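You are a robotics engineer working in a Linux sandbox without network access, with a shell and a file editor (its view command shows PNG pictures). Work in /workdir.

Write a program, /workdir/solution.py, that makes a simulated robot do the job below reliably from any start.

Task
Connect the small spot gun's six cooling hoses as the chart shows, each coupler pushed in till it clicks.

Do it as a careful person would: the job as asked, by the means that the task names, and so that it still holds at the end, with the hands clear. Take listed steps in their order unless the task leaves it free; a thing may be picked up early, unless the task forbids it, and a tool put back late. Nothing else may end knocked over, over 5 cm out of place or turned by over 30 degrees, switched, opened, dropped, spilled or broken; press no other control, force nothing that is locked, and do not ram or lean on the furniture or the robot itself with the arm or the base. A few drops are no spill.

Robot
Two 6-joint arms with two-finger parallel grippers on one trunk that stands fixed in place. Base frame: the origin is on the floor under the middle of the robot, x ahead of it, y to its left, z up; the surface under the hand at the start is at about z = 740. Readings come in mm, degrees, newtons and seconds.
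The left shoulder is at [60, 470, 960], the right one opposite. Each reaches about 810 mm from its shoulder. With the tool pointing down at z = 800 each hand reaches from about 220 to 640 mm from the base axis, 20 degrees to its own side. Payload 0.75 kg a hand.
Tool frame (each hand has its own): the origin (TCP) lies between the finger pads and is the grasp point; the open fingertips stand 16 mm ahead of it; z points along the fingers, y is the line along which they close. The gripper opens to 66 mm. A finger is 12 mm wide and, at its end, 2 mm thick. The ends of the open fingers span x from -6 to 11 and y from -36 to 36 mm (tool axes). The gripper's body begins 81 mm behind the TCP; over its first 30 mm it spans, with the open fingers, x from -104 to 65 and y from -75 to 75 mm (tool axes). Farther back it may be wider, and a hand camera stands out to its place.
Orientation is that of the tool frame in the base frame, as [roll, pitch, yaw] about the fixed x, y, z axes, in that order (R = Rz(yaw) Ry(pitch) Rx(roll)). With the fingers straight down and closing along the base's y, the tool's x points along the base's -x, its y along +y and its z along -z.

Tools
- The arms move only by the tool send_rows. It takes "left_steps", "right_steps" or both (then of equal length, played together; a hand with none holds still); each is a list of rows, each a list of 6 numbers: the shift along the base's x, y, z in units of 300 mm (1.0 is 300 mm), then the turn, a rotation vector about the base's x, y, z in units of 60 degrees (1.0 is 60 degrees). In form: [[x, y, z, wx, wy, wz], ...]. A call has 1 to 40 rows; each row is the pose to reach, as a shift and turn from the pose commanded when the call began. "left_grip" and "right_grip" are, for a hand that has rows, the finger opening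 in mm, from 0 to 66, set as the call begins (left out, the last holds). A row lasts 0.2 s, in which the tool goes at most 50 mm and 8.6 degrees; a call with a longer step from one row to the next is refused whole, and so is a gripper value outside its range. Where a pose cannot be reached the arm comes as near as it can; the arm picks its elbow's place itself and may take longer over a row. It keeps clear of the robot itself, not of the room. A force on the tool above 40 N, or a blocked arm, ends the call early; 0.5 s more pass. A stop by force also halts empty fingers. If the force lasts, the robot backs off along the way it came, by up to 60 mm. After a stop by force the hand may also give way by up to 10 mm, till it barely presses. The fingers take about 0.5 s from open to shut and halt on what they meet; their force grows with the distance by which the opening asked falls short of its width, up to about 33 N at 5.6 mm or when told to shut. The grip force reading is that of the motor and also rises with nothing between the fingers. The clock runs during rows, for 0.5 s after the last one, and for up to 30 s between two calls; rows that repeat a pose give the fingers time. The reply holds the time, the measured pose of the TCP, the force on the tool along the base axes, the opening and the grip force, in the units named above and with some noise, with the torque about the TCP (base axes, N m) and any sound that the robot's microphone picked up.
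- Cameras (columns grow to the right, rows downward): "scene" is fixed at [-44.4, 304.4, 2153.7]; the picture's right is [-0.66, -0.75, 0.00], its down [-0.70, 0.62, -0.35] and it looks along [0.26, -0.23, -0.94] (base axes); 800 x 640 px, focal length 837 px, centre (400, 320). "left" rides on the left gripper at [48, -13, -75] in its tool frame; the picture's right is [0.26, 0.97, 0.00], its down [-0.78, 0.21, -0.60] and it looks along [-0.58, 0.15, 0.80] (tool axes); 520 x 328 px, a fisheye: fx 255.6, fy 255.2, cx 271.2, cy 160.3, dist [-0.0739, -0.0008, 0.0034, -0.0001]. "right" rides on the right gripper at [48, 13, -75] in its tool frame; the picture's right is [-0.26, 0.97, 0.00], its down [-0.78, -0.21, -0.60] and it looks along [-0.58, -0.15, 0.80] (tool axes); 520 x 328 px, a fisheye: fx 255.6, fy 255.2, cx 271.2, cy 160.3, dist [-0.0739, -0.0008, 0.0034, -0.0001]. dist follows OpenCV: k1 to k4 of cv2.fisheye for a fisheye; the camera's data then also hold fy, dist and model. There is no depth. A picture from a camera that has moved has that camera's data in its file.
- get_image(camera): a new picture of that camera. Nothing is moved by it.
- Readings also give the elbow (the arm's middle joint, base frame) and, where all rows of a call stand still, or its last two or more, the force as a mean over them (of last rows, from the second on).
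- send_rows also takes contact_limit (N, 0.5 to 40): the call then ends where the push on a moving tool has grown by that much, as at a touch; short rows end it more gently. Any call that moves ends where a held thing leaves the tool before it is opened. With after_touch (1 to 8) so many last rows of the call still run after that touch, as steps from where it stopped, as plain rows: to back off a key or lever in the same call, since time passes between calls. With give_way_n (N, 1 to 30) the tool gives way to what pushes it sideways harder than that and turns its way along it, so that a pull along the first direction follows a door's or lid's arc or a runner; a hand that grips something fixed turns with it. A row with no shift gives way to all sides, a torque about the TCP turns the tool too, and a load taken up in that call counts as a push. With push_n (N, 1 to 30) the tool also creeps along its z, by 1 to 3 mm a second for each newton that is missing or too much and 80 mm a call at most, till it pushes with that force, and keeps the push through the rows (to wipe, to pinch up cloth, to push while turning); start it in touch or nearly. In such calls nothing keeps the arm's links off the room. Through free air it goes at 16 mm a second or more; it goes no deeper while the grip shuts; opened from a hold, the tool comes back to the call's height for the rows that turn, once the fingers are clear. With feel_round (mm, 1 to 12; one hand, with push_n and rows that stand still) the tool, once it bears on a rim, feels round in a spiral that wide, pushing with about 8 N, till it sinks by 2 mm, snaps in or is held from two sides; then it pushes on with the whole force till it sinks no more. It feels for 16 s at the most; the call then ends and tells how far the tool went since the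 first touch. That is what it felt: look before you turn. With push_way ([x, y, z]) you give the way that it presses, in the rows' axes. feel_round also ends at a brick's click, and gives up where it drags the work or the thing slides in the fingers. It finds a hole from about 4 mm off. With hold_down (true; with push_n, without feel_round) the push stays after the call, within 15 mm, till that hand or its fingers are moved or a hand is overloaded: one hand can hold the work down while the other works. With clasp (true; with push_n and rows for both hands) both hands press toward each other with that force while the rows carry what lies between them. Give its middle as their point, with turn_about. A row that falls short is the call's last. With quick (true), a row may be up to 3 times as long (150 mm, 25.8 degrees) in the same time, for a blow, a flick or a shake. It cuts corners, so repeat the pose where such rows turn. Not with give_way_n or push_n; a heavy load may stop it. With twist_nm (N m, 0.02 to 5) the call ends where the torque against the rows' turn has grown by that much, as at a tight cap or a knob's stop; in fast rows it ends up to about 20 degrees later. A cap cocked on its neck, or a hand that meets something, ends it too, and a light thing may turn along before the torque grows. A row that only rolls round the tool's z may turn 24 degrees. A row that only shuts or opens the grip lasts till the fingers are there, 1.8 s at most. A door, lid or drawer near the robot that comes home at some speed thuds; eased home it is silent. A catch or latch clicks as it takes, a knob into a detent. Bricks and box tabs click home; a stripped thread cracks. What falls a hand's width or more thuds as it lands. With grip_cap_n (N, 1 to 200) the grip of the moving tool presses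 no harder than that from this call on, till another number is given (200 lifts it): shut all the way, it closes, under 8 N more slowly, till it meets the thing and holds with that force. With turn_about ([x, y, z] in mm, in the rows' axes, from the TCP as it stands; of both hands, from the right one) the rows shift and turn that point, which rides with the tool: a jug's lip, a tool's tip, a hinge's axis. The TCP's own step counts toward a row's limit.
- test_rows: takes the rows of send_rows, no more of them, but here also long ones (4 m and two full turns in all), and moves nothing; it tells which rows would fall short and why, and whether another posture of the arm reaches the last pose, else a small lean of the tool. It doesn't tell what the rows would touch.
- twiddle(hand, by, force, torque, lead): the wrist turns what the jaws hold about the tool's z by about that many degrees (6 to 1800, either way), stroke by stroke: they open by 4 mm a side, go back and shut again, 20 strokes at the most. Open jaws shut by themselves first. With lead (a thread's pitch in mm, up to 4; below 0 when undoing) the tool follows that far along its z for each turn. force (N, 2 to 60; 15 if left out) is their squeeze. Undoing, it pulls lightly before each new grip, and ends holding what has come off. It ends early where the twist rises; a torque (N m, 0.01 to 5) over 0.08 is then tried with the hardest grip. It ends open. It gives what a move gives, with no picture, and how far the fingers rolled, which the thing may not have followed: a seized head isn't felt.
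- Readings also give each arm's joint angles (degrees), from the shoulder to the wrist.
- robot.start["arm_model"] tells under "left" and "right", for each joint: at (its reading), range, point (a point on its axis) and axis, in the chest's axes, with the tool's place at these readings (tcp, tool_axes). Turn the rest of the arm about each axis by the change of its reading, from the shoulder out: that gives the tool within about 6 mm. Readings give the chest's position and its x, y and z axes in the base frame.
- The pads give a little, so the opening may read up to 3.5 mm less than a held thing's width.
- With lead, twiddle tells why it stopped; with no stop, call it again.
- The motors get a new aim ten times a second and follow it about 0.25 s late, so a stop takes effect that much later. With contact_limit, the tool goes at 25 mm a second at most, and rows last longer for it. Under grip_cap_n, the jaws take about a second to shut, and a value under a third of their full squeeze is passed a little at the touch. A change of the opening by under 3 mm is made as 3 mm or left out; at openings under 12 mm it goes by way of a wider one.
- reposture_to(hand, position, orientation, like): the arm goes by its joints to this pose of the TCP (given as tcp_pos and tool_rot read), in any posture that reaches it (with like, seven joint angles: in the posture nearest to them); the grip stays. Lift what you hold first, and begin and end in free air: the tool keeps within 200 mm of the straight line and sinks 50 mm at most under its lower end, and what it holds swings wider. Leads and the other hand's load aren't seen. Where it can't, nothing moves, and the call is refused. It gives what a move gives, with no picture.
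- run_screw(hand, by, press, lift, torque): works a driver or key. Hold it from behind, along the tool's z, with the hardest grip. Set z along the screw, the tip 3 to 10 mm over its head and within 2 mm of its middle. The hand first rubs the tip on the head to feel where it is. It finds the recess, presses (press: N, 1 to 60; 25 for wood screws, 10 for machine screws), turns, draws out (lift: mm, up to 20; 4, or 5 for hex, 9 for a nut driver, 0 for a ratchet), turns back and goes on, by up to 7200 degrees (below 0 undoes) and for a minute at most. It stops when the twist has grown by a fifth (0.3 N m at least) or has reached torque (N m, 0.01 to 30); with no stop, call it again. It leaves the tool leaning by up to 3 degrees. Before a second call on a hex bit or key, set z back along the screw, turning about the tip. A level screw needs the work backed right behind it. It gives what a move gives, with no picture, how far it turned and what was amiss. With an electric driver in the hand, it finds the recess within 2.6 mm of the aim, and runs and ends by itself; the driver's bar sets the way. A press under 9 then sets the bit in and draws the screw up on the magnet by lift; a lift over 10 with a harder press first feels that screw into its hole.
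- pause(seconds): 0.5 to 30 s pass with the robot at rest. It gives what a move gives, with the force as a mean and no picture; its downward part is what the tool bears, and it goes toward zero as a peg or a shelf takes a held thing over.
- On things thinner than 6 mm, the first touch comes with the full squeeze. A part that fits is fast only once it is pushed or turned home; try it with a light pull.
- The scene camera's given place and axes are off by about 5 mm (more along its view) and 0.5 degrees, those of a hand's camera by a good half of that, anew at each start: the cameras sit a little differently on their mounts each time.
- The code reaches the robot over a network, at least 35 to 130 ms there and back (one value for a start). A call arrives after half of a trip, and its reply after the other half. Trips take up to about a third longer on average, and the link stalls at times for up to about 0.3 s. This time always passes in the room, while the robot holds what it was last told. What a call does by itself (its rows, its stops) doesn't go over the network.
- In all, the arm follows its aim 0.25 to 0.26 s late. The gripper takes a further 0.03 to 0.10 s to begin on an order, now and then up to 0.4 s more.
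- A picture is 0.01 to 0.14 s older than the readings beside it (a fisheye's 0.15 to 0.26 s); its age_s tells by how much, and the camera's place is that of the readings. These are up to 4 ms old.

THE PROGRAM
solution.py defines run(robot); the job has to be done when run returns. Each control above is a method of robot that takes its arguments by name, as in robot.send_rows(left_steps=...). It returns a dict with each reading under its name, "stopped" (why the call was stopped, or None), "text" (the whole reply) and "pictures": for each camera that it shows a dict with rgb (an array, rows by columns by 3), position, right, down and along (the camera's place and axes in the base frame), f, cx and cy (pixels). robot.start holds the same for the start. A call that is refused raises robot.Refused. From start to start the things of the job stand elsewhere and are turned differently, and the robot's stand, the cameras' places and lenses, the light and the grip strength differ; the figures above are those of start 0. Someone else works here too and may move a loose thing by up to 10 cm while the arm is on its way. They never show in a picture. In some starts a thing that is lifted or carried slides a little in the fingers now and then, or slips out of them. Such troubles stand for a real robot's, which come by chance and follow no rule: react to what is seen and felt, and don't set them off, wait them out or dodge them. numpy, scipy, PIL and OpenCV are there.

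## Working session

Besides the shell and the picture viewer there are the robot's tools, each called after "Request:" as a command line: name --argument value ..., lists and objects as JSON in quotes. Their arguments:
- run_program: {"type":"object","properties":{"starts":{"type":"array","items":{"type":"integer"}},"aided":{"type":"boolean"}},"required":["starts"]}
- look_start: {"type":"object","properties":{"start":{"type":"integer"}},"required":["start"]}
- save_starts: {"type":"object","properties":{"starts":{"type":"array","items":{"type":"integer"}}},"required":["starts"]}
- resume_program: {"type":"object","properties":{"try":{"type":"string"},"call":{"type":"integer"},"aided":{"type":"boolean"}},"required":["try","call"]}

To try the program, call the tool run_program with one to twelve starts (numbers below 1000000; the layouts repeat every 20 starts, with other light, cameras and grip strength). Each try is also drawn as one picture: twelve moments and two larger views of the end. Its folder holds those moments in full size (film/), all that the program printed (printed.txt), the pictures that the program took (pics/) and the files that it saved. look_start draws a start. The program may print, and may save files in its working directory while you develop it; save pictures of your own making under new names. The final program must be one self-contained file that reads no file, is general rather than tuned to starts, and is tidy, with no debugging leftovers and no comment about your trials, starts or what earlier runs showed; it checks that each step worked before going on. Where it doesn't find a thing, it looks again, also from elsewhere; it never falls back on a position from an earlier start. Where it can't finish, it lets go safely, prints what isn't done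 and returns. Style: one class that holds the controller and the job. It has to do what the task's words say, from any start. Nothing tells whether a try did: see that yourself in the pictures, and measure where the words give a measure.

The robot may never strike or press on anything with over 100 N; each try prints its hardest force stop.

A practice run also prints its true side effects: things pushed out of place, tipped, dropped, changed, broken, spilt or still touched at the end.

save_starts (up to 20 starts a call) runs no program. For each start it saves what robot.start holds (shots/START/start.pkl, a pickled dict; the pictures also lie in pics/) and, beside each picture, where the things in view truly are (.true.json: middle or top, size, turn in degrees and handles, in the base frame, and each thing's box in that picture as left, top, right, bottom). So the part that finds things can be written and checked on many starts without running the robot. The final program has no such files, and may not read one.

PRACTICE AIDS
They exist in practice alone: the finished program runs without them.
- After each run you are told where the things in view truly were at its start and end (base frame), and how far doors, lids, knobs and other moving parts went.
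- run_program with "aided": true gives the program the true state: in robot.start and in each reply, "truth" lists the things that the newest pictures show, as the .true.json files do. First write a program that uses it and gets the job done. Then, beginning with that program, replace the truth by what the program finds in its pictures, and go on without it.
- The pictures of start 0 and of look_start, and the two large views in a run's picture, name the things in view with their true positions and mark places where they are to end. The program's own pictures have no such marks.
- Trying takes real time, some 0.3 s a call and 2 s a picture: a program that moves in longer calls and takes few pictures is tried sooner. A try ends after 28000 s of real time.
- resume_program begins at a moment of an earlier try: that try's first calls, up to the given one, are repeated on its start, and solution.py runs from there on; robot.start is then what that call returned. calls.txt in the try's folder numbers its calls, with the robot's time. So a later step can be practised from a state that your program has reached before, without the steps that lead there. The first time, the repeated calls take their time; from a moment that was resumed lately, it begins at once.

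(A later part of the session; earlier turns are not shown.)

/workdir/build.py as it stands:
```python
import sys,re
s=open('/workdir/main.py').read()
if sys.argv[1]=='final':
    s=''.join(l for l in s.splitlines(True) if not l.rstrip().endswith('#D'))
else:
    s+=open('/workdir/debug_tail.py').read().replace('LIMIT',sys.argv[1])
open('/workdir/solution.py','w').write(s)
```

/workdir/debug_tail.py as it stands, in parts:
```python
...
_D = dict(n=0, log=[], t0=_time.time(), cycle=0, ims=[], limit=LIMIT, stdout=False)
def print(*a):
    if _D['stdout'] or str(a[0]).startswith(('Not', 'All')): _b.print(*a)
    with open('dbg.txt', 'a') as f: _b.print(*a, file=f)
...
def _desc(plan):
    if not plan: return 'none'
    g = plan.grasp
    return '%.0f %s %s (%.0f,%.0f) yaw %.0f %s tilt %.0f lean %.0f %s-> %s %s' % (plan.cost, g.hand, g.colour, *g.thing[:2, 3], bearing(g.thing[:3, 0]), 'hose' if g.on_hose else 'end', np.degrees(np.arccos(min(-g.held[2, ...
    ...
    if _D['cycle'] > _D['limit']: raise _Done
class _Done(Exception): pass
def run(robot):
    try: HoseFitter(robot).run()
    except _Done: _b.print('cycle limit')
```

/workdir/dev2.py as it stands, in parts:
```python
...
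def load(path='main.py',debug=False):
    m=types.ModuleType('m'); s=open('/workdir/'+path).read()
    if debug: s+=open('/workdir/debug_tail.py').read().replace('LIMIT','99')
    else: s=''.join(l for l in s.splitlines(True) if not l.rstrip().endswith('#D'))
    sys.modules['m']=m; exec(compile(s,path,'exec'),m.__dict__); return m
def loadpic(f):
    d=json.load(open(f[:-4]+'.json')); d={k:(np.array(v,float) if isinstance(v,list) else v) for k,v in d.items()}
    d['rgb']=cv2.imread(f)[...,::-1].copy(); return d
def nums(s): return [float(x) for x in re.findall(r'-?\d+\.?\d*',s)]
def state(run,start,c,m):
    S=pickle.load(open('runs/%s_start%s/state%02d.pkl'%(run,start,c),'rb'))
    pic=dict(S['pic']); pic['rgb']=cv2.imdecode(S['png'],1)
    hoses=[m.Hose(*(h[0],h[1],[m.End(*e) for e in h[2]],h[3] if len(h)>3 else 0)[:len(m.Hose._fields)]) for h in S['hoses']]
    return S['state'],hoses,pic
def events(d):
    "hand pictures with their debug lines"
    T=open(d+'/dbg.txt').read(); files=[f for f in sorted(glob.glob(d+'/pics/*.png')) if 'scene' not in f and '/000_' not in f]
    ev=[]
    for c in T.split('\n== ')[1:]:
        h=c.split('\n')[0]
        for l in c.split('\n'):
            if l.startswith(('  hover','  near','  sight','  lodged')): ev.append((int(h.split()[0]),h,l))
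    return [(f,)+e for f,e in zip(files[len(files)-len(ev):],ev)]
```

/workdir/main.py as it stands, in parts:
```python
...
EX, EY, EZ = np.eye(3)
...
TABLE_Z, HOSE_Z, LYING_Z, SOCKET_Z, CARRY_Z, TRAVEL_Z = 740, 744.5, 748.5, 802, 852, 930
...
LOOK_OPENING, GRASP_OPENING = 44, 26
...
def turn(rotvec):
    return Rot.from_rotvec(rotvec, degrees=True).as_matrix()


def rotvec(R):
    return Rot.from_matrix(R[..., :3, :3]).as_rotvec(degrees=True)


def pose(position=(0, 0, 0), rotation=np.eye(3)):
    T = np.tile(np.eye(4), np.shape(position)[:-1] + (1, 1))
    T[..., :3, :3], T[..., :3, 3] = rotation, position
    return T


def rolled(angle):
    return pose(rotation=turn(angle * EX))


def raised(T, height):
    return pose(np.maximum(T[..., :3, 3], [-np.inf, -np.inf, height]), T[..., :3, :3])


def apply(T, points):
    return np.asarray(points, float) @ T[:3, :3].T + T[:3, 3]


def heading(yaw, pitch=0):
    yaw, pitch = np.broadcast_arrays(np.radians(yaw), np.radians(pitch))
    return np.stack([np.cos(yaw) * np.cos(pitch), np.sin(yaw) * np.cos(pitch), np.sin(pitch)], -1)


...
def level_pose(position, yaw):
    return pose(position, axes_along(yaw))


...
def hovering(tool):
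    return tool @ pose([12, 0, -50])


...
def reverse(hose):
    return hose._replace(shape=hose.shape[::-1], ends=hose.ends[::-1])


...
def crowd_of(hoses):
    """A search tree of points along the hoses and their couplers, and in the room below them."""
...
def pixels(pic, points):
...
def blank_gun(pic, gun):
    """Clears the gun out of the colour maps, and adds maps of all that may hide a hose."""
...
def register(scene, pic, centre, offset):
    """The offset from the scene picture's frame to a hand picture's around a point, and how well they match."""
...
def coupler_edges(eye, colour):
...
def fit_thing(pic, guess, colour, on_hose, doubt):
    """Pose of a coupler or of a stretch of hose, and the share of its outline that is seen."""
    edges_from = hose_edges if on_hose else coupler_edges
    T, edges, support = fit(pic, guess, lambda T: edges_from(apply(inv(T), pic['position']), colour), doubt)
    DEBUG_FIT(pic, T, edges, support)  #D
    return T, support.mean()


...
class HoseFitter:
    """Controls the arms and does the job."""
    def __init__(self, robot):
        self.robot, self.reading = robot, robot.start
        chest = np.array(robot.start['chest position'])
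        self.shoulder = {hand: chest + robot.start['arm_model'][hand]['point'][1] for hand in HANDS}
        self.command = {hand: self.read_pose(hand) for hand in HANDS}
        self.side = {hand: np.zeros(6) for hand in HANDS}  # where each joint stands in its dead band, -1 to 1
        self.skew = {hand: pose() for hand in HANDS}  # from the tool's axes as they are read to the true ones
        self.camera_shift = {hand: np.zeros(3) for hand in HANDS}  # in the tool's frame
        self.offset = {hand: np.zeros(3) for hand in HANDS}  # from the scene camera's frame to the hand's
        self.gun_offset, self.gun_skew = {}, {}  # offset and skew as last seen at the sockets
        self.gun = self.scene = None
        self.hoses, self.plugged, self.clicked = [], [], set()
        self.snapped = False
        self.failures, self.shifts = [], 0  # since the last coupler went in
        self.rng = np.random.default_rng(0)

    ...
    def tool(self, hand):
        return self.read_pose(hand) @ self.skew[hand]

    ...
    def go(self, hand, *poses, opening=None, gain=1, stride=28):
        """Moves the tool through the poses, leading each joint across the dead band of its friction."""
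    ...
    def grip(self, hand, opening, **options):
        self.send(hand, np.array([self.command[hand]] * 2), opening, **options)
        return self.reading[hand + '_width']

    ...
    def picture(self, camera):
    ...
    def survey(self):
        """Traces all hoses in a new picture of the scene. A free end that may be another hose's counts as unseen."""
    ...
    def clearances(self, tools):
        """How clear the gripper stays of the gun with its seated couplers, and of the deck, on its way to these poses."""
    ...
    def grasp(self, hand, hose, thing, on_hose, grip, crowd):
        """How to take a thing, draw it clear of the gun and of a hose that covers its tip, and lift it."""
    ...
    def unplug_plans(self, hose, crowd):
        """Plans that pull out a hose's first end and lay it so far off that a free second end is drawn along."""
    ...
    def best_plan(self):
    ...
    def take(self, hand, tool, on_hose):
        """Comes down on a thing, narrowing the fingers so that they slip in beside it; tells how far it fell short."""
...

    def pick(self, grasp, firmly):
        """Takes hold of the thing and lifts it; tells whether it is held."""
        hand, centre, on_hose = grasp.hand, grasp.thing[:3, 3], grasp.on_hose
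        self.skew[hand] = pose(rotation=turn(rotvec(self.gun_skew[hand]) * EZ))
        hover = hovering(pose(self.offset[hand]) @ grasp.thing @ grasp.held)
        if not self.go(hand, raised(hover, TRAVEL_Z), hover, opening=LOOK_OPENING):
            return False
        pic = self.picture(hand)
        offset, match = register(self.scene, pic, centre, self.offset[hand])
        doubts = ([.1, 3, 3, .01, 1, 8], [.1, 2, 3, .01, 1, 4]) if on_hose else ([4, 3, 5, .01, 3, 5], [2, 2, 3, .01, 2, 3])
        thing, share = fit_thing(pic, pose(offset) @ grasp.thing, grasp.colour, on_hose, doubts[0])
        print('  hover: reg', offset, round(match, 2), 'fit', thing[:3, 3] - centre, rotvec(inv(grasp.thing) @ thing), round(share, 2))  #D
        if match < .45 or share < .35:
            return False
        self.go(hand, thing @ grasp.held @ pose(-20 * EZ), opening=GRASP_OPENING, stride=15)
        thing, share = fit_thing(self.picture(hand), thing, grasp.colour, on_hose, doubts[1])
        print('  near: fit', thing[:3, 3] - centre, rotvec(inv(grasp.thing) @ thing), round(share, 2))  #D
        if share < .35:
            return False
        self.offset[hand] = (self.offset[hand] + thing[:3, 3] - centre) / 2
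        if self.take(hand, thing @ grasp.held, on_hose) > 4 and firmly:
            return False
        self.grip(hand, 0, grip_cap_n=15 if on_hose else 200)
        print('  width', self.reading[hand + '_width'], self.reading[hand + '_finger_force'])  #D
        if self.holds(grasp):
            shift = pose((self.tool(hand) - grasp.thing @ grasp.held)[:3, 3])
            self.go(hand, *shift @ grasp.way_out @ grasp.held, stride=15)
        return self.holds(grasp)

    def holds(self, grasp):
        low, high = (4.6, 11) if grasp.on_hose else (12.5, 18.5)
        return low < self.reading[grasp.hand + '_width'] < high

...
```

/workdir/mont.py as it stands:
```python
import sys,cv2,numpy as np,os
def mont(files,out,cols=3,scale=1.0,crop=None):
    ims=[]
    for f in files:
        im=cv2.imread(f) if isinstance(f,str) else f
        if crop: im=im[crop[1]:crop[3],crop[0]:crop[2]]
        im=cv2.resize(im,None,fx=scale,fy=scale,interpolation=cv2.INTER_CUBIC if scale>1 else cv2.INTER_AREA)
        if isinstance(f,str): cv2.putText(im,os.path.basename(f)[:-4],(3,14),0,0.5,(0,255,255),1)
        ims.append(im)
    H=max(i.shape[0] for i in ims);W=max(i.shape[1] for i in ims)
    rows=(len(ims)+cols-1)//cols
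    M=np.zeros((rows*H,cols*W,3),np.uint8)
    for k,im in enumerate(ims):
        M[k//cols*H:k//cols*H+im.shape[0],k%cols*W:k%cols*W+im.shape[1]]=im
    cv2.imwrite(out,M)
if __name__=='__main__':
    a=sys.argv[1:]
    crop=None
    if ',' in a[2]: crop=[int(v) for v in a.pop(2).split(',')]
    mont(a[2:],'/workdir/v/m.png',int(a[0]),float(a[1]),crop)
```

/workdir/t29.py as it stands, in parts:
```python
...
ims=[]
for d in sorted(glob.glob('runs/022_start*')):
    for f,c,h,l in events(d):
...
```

View /workdir/v/m.png

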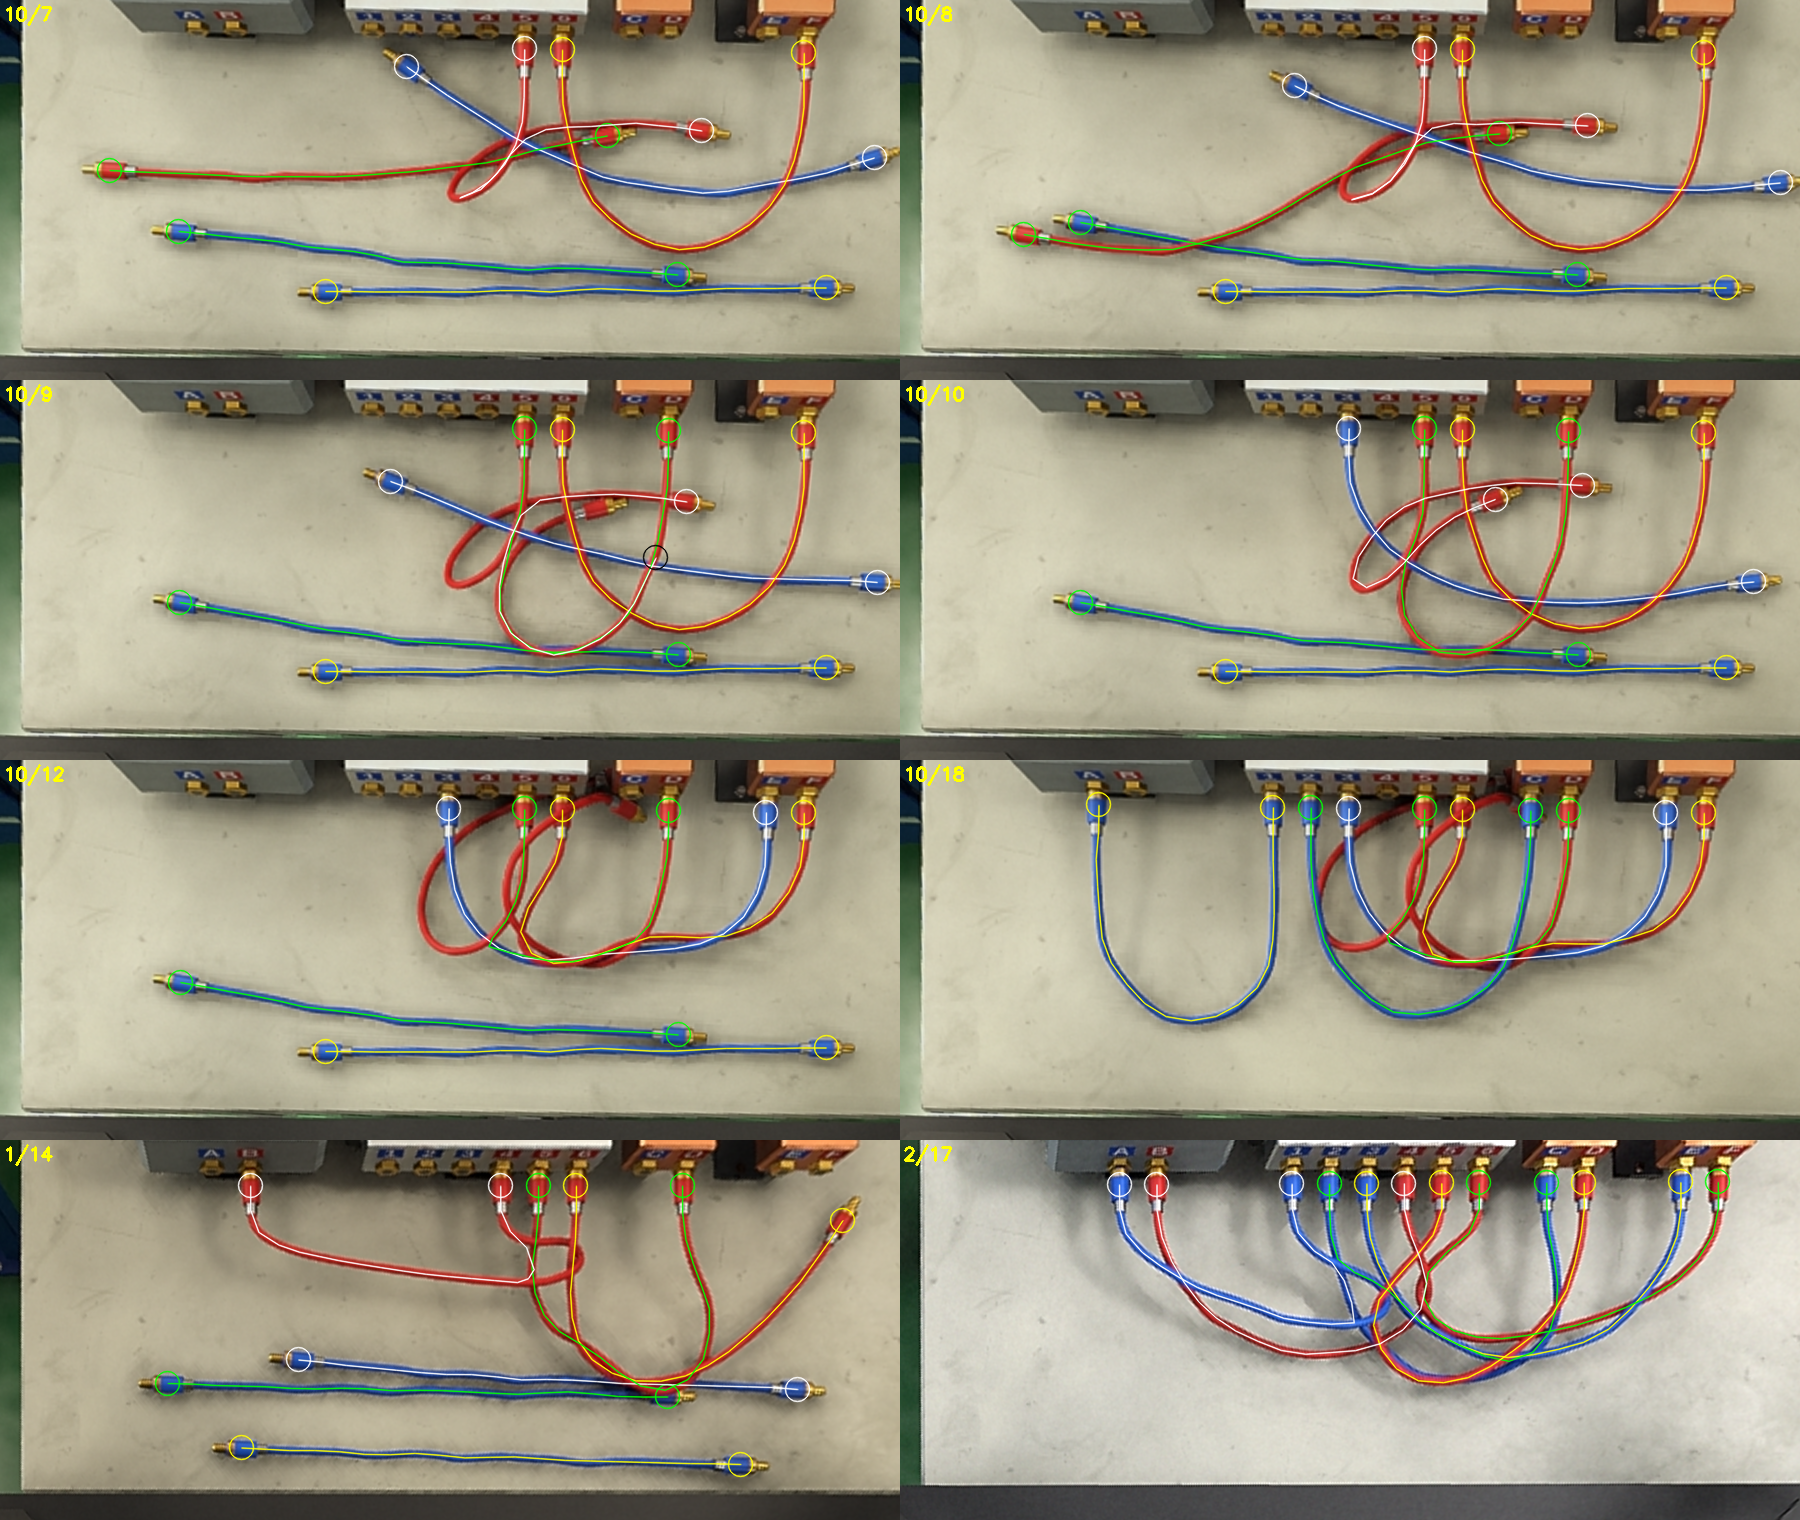

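```bash
cd /workdir && cat > t30.py <<'E'
from dev2 import *
from mont import mont
from numpy.linalg import norm,inv
m=load(); ims=[]
for d in sorted(glob.glob('runs/022_start*')):
    s=d.split('start')[-1]
    for f,c,h,l in events(d):
        if ' end ' in h and l.startswith(('  hover')) and nums(l)[-1]<.62:
            st,H,scene=state('022',s,c,m); m.blank_gun(scene,st['gun']); pic=loadpic(f); hand=h.split()[4]; colour=h.split()[5]
            x,y,yaw=nums(h.split(colour)[1])[:3]; lean=nums(h.split('lean')[1])[0]
            thing=m.level_pose([x,y,m.LYING_Z],yaw)@m.rolled(lean)
            # undo the yaw skew
            R=m.turn(m.rotvec(st['gun_skew'][hand])*m.EZ)
            off,match=m.register(scene,pic,thing[:3,3],st['offset'][hand])
            g=m.pose(off)@thing; out=[]
            o=cv2.resize(pic['rgb'][...,::-1],None,fx=2,fy=2,interpolation=cv2.INTER_CUBIC)
            res=[]
            for pitch,dz,doubt in ((0,0,[4,3,5,.01,3,5]),(22,7,[5,4,5,.01,7,7]),(40,13,[5,4,5,.01,7,7])):
                G=m.pose(g[:3,3]+dz*m.EZ,m.turn(pitch*m.heading(yaw+90))@g[:3,:3])
                T,share=m.fit_thing(pic,G,colour,False,doubt); res.append((share,T))
                out.append('%.2f p%.0f z%.0f'%(share,-np.degrees(np.arcsin(T[2,0])),T[2,3]-g[2,3]))
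            T=max(res,key=lambda r:r[0])[1]; e=m.coupler_edges(m.apply(inv(T),pic['position']),colour)
            for p in m.pixels(pic,m.apply(T,e.points)): cv2.circle(o,tuple((p*2+.5).round().astype(int).tolist()),1,(0,255,0),-1)
            print(s,c,nums(l)[-1],'match %.2f'%match,out)
            o=o[40:400,340:740].copy(); cv2.putText(o,'%s/%d %.2f'%(s,c,max(r[0] for r in res)),(3,16),0,.55,(0,255,255),2); ims.append(o)
mont(ims[:20],'v/m.png',5)
E
python3 t30.py
```

```text
0 5 0.27 match 0.63 ['0.75 p8 z9', '0.86 p11 z9', '0.14 p30 z13']
0 8 0.15 match 0.47 ['0.03 p-0 z2', '0.13 p20 z6', '0.00 p40 z11']
2 8 0.46 match 0.55 ['0.44 p-1 z-1', '0.36 p15 z4', '0.11 p32 z8']
7 15 0.5 match 0.92 ['0.50 p-2 z-2', '0.49 p1 z3', '0.06 p37 z13']
8 5 0.4 match 0.80 ['0.32 p-0 z-1', '0.82 p23 z10', '0.82 p24 z11']
8 6 0.26 match 0.75 ['0.21 p-1 z1', '0.73 p25 z8', '0.53 p40 z3']
8 7 0.39 match 0.80 ['0.25 p-0 z2', '0.84 p24 z10', '0.81 p24 z10']
8 9 0.39 match 0.77 ['0.26 p-1 z3', '0.68 p28 z8', '0.63 p30 z10']
8 10 0.27 match 0.86 ['0.24 p-1 z4', '0.78 p26 z9', '0.78 p27 z11']
8 14 0.23 match 0.37 ['0.27 p0 z-4', '0.72 p27 z4', '0.63 p33 z3']
8 15 0.12 match 0.36 ['0.14 p1 z-0', '0.63 p25 z4', '0.69 p26 z5']
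8 17 0.27 match 0.74 ['0.25 p1 z-1', '0.52 p20 z-1', '0.23 p29 z8']
8 18 0.48 match 0.84 ['0.34 p6 z-2', '0.78 p18 z3', '0.26 p41 z4']
8 19 0.61 match 0.92 ['0.56 p10 z4', '0.85 p16 z7', '0.53 p44 z4']
8 21 0.57 match 0.88 ['0.41 p8 z-2', '0.72 p17 z4', '0.52 p34 z3']
8 24 0.59 match 0.81 ['0.57 p1 z-0', '0.52 p16 z3', '0.46 p48 z3']
9 6 0.51 match 0.83 ['0.55 p2 z13', '0.09 p29 z9', '0.30 p34 z20']
```

View /workdir/v/m.png

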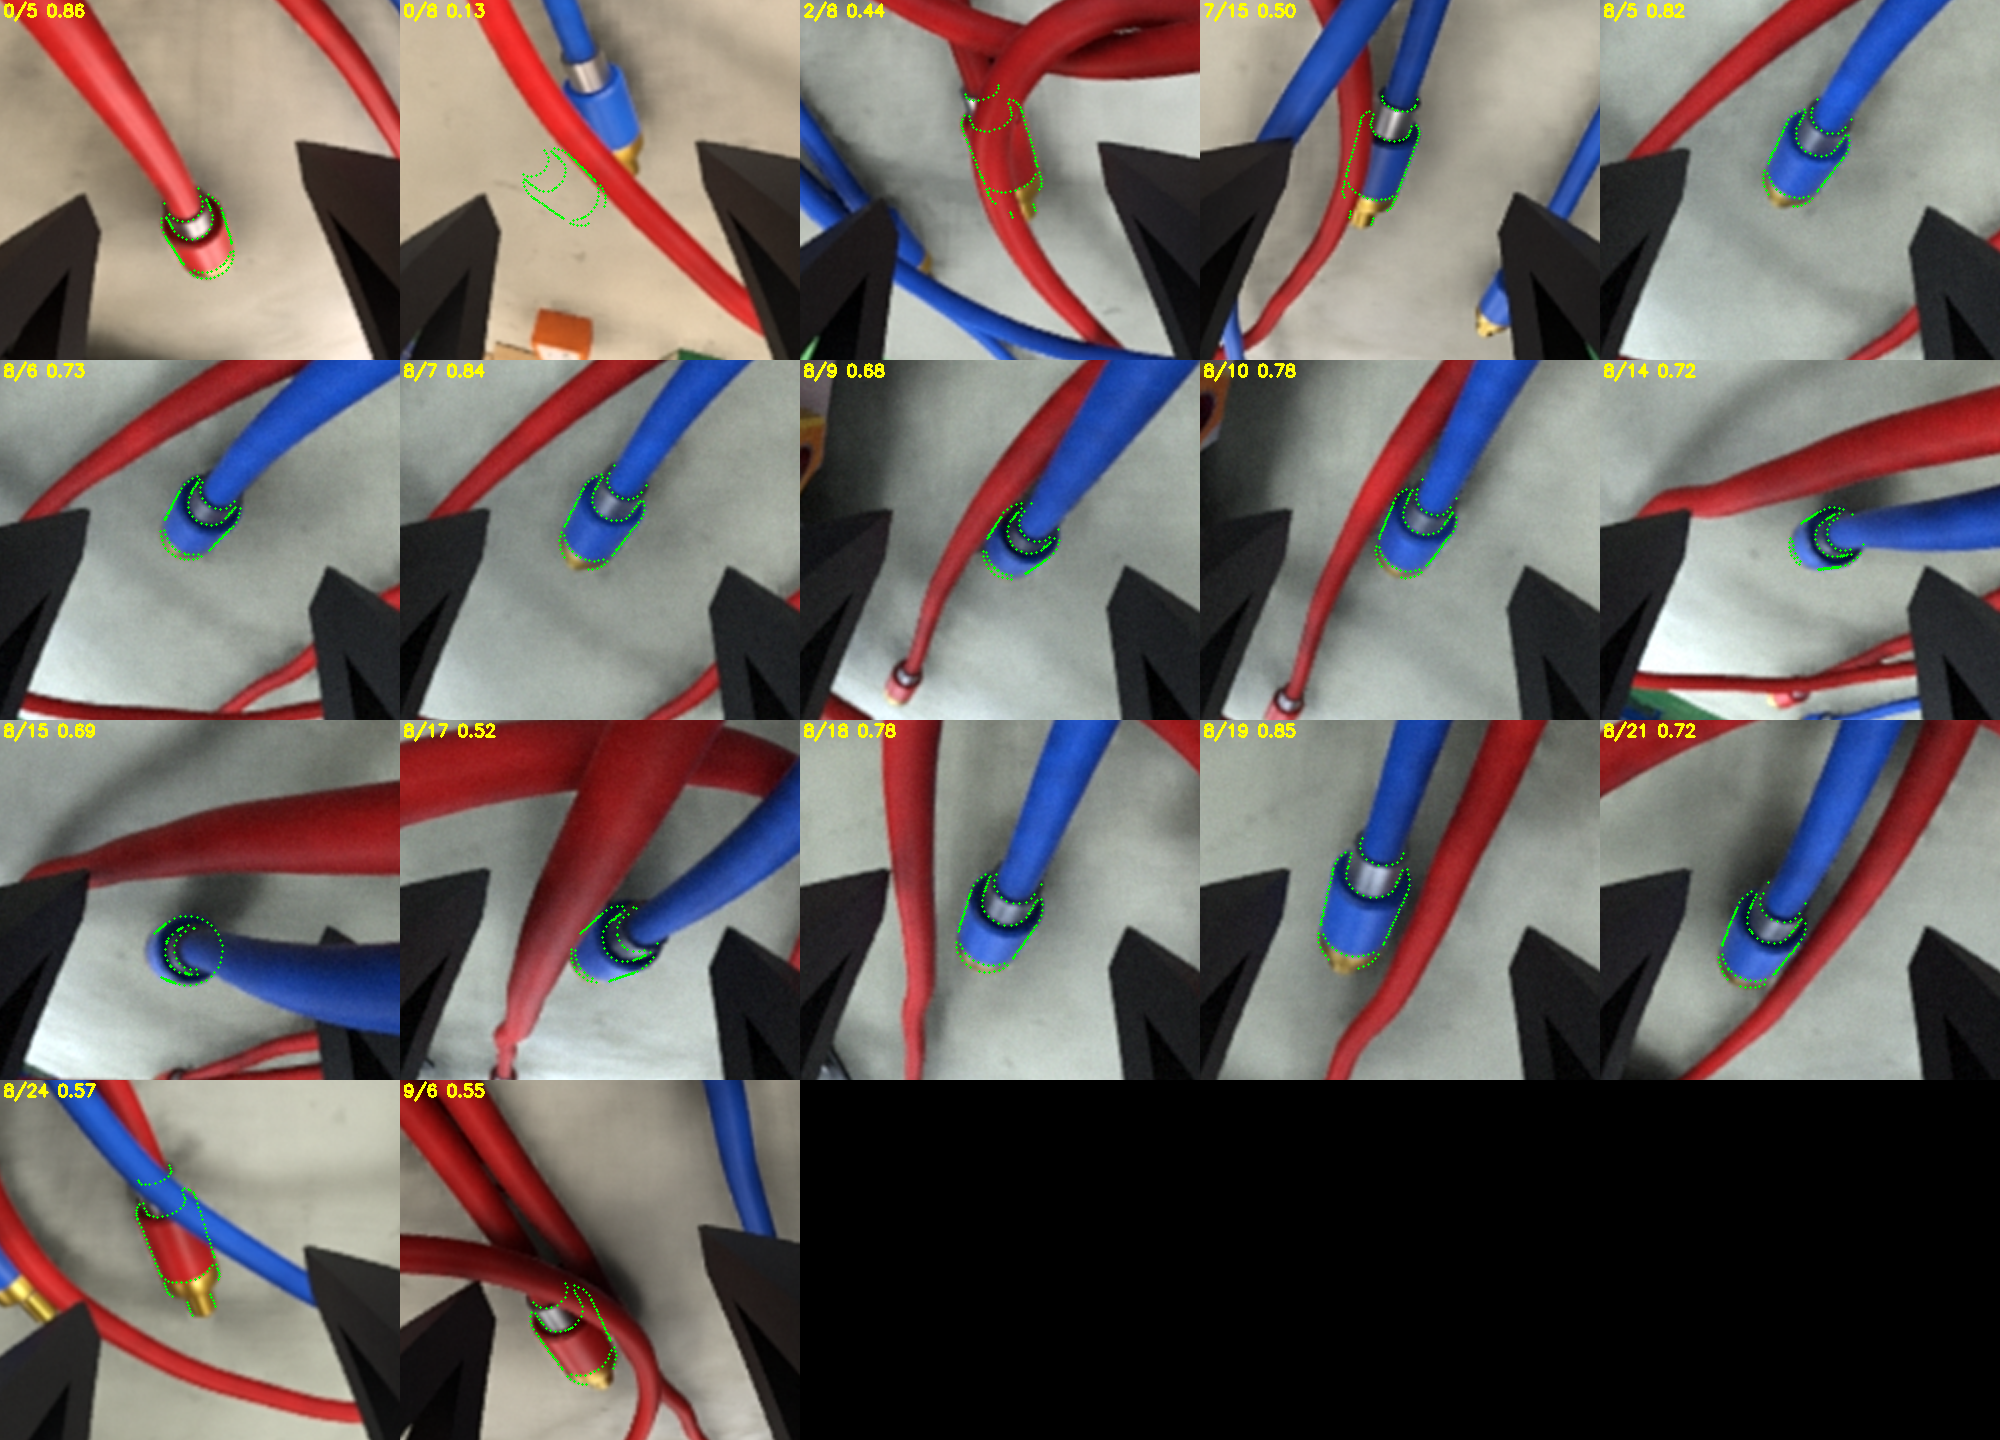

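```bash
cd /workdir && cat > edlib.py <<'E'
class Ed:
    def __init__(s,f): s.f=f; s.s=open(f).read()
    def rep(s,a,b,n=1):
        assert s.s.count(a)==n,(s.s.count(a),a); s.s=s.s.replace(a,b)
    def between(s,a,b,new):
        assert s.s.count(a)==1,(s.s.count(a),a)
        i=s.s.index(a); j=s.s.index(b,i); s.s=s.s[:i]+new+s.s[j:]
    def save(s): open(s.f,'w').write(s.s)
E
cat > ed2.py <<'E'
from edlib import Ed
e=Ed('main.py')
e.between("    def pick(self","    def holds(self",'''    def spot(self, grasp):
        """Goes over the thing and finds it with the hand's camera: its pose, or None. A coupler may dip its nose."""
        hand, centre, axes = grasp.hand, grasp.thing[:3, 3], grasp.thing[:3, :3]
        self.skew[hand] = pose(rotation=turn(rotvec(self.gun_skew[hand]) * EZ))
        hover = hovering(pose(self.offset[hand]) @ grasp.thing @ grasp.held)
        if not self.go(hand, raised(hover, TRAVEL_Z), hover, opening=LOOK_OPENING):
            return None
        pic = self.picture(hand)
        offset, match = register(self.scene, pic, centre, self.offset[hand])
        doubt = [.1, 3, 3, .01, 1, 8] if grasp.on_hose else [4, 3, 5, .01, 3, 5]
        fits = [fit_thing(pic, pose(centre + offset, axes), grasp.colour, grasp.on_hose, doubt)]
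        if fits[0][1] < .7 and not grasp.on_hose:
            dipped = pose(centre + offset + 7 * EZ, turn(22 * np.cross(EZ, axes[:, 0])) @ axes)
            fits.append(fit_thing(pic, dipped, grasp.colour, False, [5, 4, 5, .01, 7, 7]))
        thing, share = max(fits, key=itemgetter(1))
        clear = np.min(self.clearances(np.array([pose(centre, thing[:3, :3]) @ grasp.held]))) > -5
        print('  hover: reg', offset, round(match, 2), 'fit', thing[:3, 3] - centre, rotvec(inv(grasp.thing) @ thing), 'clear' if clear else 'TIGHT', round(share, 2))  #D
        return thing if match > .45 and share > .35 and clear else None

    def pick(self, grasp, firmly):
        """Takes hold of a lying thing and lifts it; tells whether it is held."""
        hand, on_hose, thing = grasp.hand, grasp.on_hose, self.spot(grasp)
        if thing is None:
            return False
        self.go(hand, thing @ grasp.held @ pose(-20 * EZ), opening=GRASP_OPENING, stride=15)
        doubt = [.1, 2, 3, .01, 1, 4] if on_hose else [2, 2, 3, .01, 2, 3]
        thing, share = fit_thing(self.picture(hand), thing, grasp.colour, on_hose, doubt)
        print('  near: fit', (thing - grasp.thing)[:3, 3], rotvec(inv(grasp.thing) @ thing), round(share, 2))  #D
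        if share < .35:
            return False
        self.offset[hand] = (self.offset[hand] + (thing - grasp.thing)[:3, 3]) / 2
        if self.take(hand, thing @ grasp.held, on_hose) > 4 and firmly:
            return False
        self.grip(hand, 0, grip_cap_n=15 if on_hose else 200)
        print('  width', self.reading[hand + '_width'], self.reading[hand + '_finger_force'])  #D
        if self.holds(grasp):
            shift = pose((self.tool(hand) - grasp.thing @ grasp.held)[:3, 3])
            self.go(hand, *shift @ grasp.way_out @ grasp.held, stride=15)
        return self.holds(grasp)

''')
e.save()
e=Ed('debug_tail.py')
e.rep("class _Done(Exception): pass",'''class _Done(Exception): pass
_D['force'] = FORCED; _D['now'] = None
_missing, _choices = HoseFitter.missing, HoseFitter.choices
def _forced_missing(s):
    m = _missing(s)
    if not m and _D['force']:
        print('  COMPLETE'); _D['force'] -= 1; _D['now'] = str(np.random.default_rng().choice(s.plugged)); return ['xx']
    return m
def _forced_choices(s, hose):
    for way in (hose, reverse(hose)):
        if _D['now'] and way.ends[0].socket == _D['now']:
            _D['now'] = None
            yield -500, s.unplug_plans(way, crowd_of([h for h in s.hoses if h is not hose]))
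    if not (hose.ends[0].socket and hose.ends[1].socket) or _missing(s): yield from _choices(s, hose)
HoseFitter.missing, HoseFitter.choices = _forced_missing, _forced_choices''')
e.save()
e=Ed('build.py'); e.rep(".replace('LIMIT',sys.argv[1])",".replace('LIMIT',sys.argv[1]).replace('FORCED',(sys.argv[2:] or ['0'])[0])"); e.save()
e=Ed('dev2.py'); e.rep(".replace('LIMIT','99')",".replace('LIMIT','99').replace('FORCED','0')"); e.rep("'  lodged'))","'  lodged','  seat'))"); e.save()
E
python3 ed2.py && cat > plan_test.py <<'E'
# plan on saved states: plan_test.py RUN start/cycle ...
from dev2 import *
import time
m=load(debug=True); m._D['stdout']=True
for a in sys.argv[2:]:
    s,c=a.split('/'); st,H,pic=state(sys.argv[1],s,int(c),m); os.chdir('tmp')
    f=m.HoseFitter.__new__(m.HoseFitter); f.__dict__.update(st); f.clicked=set(f.clicked); f.hoses=H; f.reading={'t':0}
    f.picture=lambda cam:dict(pic)
    print(a); t=time.time(); f.survey(); t1=time.time(); p=f.best_plan(); print('  ->',m._desc(p),'%.1f %.1f'%(t1-t,time.time()-t1)); os.chdir('..')
E
python3 plan_test.py 022 5/1 5/4 5/5 5/10 5/16 10/1 10/7 10/12 10/18 1/4 1/9 2>&1 | cut -c1-220
```

```text
5/1
  blue [-80, -64, -63, -63] [[((291, -272), 0.89), ((384, 205), 0.84), 5], [((342, -262), 0.91), ((352, 238), 0.83), 5], [((318, -74), 0.88), ((267, 419), 0.77), 6]]
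  red [-92, -78, -73, -72] [[((526, -328), 0.97), ((459, 122), 0.93), 5], [((423, -354), 0.97), ((482, 140), 0.89), 6], [((388, -63), 0.88), ((414, 434), 0.88), 5]]
    option 136 [459. 122.] 12 left red (459,122) yaw 68 end tilt 28 lean -10 -> 5 -16
    option 136 [ 526. -328.] 19 right red (526,-328) yaw -50 end tilt 28 lean 20 -> F 0
  -> 148 left red (459,122) yaw 68 end tilt 28 lean -10 -> 5 -16 4.6 0.2
5/4
  blue [-66, -55, -50, -46] [[((291, -272), 0.89), ((384, 205), 0.84), 7], [((318, -74), 0.88), ((267, 419), 0.77), 6], [((342, -262), 0.91), ((352, 238), 0.62), 11]]
  red [-42, -23, -21, -18] [['B', '4', 10], [((388, -63), 0.94), ((414, 434), 0.88), 8], [((446, 160), 0.95), ((715, -10), 0.0), 35]]
    option 85 plug_plans none
    option 85 [446. 160.] 157 left red (446,160) yaw 30 end tilt 28 lean 0 -> 6 -24
    option 130 [715. -10.] 31 left red (368,103) yaw -120 hose tilt 20 lean 0 -> ~ (242,204) yaw -143
    option 130 [446. 160.] 12 left red (446,160) yaw 30 end tilt 20 lean 0 -> ~ (453,206) yaw 26
  -> 142 left red (446,160) yaw 30 end tilt 20 lean 0 -> ~ (453,206) yaw 26 4.4 1.5
5/5
  blue [-68, -51, -48, -47] [[((291, -272), 0.89), ((384, 205), 0.83), 7], [((318, -74), 0.88), ((267, 419), 0.77), 6], [((342, -262), 0.91), ((352, 238), 0.79), 14]]
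  red [-44, -30, -27, -25] [['B', '4', 18], [((388, -63), 0.93), ((414, 434), 0.88), 12], ['5', ((486, 307), 0.0), 19]]
    option -100 plug_plans none
    option -80 [486. 307.] 87 left red (442,285) yaw 28 hose tilt 20 lean 12 -> ~ (432,209) yaw 29
  -> 7 left red (442,285) yaw 28 hose tilt 20 lean 12 -> ~ (432,209) yaw 29 4.9 0.9
5/10
  blue [-42, -26, -23, 32] [[((319, -74), 0.89), ((267, 419), 0.78), 6], [((308, -264), 0.9), ((406, 222), 0.0), 10], [((341, -224), 0.91), ((371, 270), 0.0), 11]]
  red [45, 49, 51, 55] [[((388, -63), 0.93), ((418, 432), 0.0), 32], ['B', '4', 47], ['5', ((522, 56), 0.0), 37]]
    option -100 plug_plans none
    option -56 [522.  56.] 78 left red (467,92) yaw -60 hose tilt 20 lean 0 -> ~ (340,31) yaw -41
    option -30 [522.  56.] 13 right red (518,-4) yaw 0 end tilt 20 lean 24 -> 5~ (302,-340) yaw -50
  -> -17 right red (518,-4) yaw 0 end tilt 20 lean 24 -> 5~ (302,-340) yaw -50 3.4 0.9
5/16
  blue [-68, -55, -51, -48] [[((319, -74), 0.88), ((267, 419), 0.77), 6], [((308, -264), 0.9), ((404, 224), 0.84), 9], [((341, -224), 0.9), ((372, 272), 0.64), 7]]
  red [-33, -23, -22, -18] [['B', '4', 22], [((414, 432), 0.88), ((388, -63), 0.93), 15], ['5', ((469, 300), 0.0), 24]]
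    option -102 [469. 300.] 4 right red (518,-4) yaw 0 end tilt 20 lean 24 -> 5~ (382,-250) yaw -50
    option -100 plug_plans none
  -> -98 right red (518,-4) yaw 0 end tilt 20 lean 24 -> 5~ (382,-250) yaw -50 5.0 0.1
10/1
  blue [-78, -60, -60, -59] [[((260, -256), 0.86), ((256, 244), 0.86), 5], [((400, -294), 0.86), ((489, 187), 0.81), 6], [((273, -108), 0.85), ((316, 391), 0.85), 7]]
  red [-40, -28, -24, -24] [[((378, 460), 0.83), ((414, -37), 0.65), 9], [((458, -38), 0.88), ((452, 463), 0.8), 15], [((464, 224), 0.88), ((506, -275), 0.79), 24]]
    option 71 plug_plans none
    option 71 plug_plans none
    option 116 [ 506. -275.] 6 right red (506,-275) yaw -83 end tilt 20 lean 0 flip -> ~ (454,-321) yaw -9
    option 116 [464. 224.] 22 left red (464,224) yaw 94 end tilt 0 lean -24 flip -> ~ (404,248) yaw 4
    option 121 plug_plans none
    option 121 [ 400. -294.] 25 right blue (400,-294) yaw -81 end tilt 20 lean 0 -> E 0
  -> 122 right red (506,-275) yaw -83 end tilt 20 lean 0 flip -> ~ (454,-321) yaw -9 5.2 1.8
10/7
  blue [-75, -56, -56, -56] [[((260, -256), 0.87), ((256, 244), 0.86), 5], [((273, -108), 0.85), ((316, 391), 0.86), 7], [((390, -304), 0.88), ((481, 163), 0.85), 12]]
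  red [-45, -37, -27, -27] [['F', '6', 9], [((412, -38), 0.87), ((378, 460), 0.83), 15], ['5', ((417, -132), 0.95), 35]]
    option -100 [ 417. -132.] 99 right red (417,-132) yaw -98 end tilt 20 lean 10 -> D 0
    option -80 [ 417. -132.] 69 right red (417,-132) yaw -98 end tilt 20 lean 12 flip -> ~ (363,10) yaw -56
  -> -11 right red (417,-132) yaw -98 end tilt 20 lean 12 flip -> ~ (363,10) yaw -56 5.4 0.8
10/12
  blue [-70, -52, -51, -51] [[((260, -256), 0.87), ((256, 244), 0.86), 5], [((326, 390), 0.83), ((273, -108), 0.84), 7], ['3', 'E', 22]]
  red [49, 74, 85, 87] [['F', '6', 26], ['5', 'D', 44]]
    option 185 [ 273. -108.] 19 right blue (273,-108) yaw -94 end tilt 20 lean -20 -> C 0
    option 185 [326. 390.] 10 left blue (326,390) yaw 80 end tilt 20 lean 0 -> A 0
    option 192 [256. 244.] 9 left blue (256,244) yaw 90 end tilt 12 lean 10 -> 2 0
    option 192 [ 260. -256.] 13 right blue (260,-256) yaw -90 end tilt 28 lean -10 -> C 0
  -> 195 left blue (326,390) yaw 80 end tilt 20 lean 0 -> A 0 3.7 0.2
10/18
  blue [-85, 12, 47, 58] [['2', 'C', 7], ['A', '1', 11], ['3', 'E', 20]]
  red [39, 63, 74, 77] [['F', '6', 29], ['5', 'D', 43]]
    option 557 [479. -91.] 21 left red (481,46) yaw -1 end tilt 20 lean 0 -> 5~ (307,162) yaw 50
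    option 571 [480.  10.] 22 right red (477,-220) yaw -1 end tilt 20 lean 0 -> F~ (302,-258) yaw -50
  -> 577 left red (481,46) yaw -1 end tilt 20 lean 0 -> 5~ (307,162) yaw 50 3.0 0.0
1/4
  blue [-56, -40, -40, -40] [[((238, 232), 0.84), ((221, -266), 0.78), 7], [((302, 306), 0.84), ((290, -194), 0.78), 7], [((324, 171), 0.82), ((296, -328), 0.79), 18]]
  red [-49, -31, -28, -14] [['D', '5', 16], [((365, 322), 0.93), ((364, -178), 0.88), 14], ['4', ((378, 174), 0.9), 28]]
    option -100 [378. 174.] 87 left red (378,174) yaw 106 end tilt 20 lean 0 -> B 0
    option -80 [378. 174.] 82 left red (396,109) yaw 104 hose tilt 20 lean 12 flip -> ~ (391,-67) yaw 132
  -> -13 left red (378,174) yaw 106 end tilt 20 lean 0 -> B 0 4.6 0.7
1/9
  blue [-54, -39, -38, -37] [[((238, 233), 0.84), ((221, -266), 0.77), 7], [((302, 306), 0.84), ((290, -194), 0.79), 10], [((324, 171), 0.82), ((296, -328), 0.79), 17]]
  red [-51, -29, -17, -15] [['D', '5', 14], [((365, 322), 0.93), ((363, -178), 0.9), 11], ['4', ((398, 165), 0.9), 30]]
    option -100 [398. 165.] 32 left red (398,165) yaw 87 end tilt 28 lean 0 -> B 0
    option -80 [398. 165.] 10 left red (398,165) yaw 87 end tilt 20 lean -12 -> ~ (407,198) yaw 86
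  -> -70 left red (398,165) yaw 87 end tilt 20 lean -12 -> ~ (407,198) yaw 86 4.2 0.8
```

```bash
cd /workdir && python3 build.py 60 3
```

```text
(no output)
```

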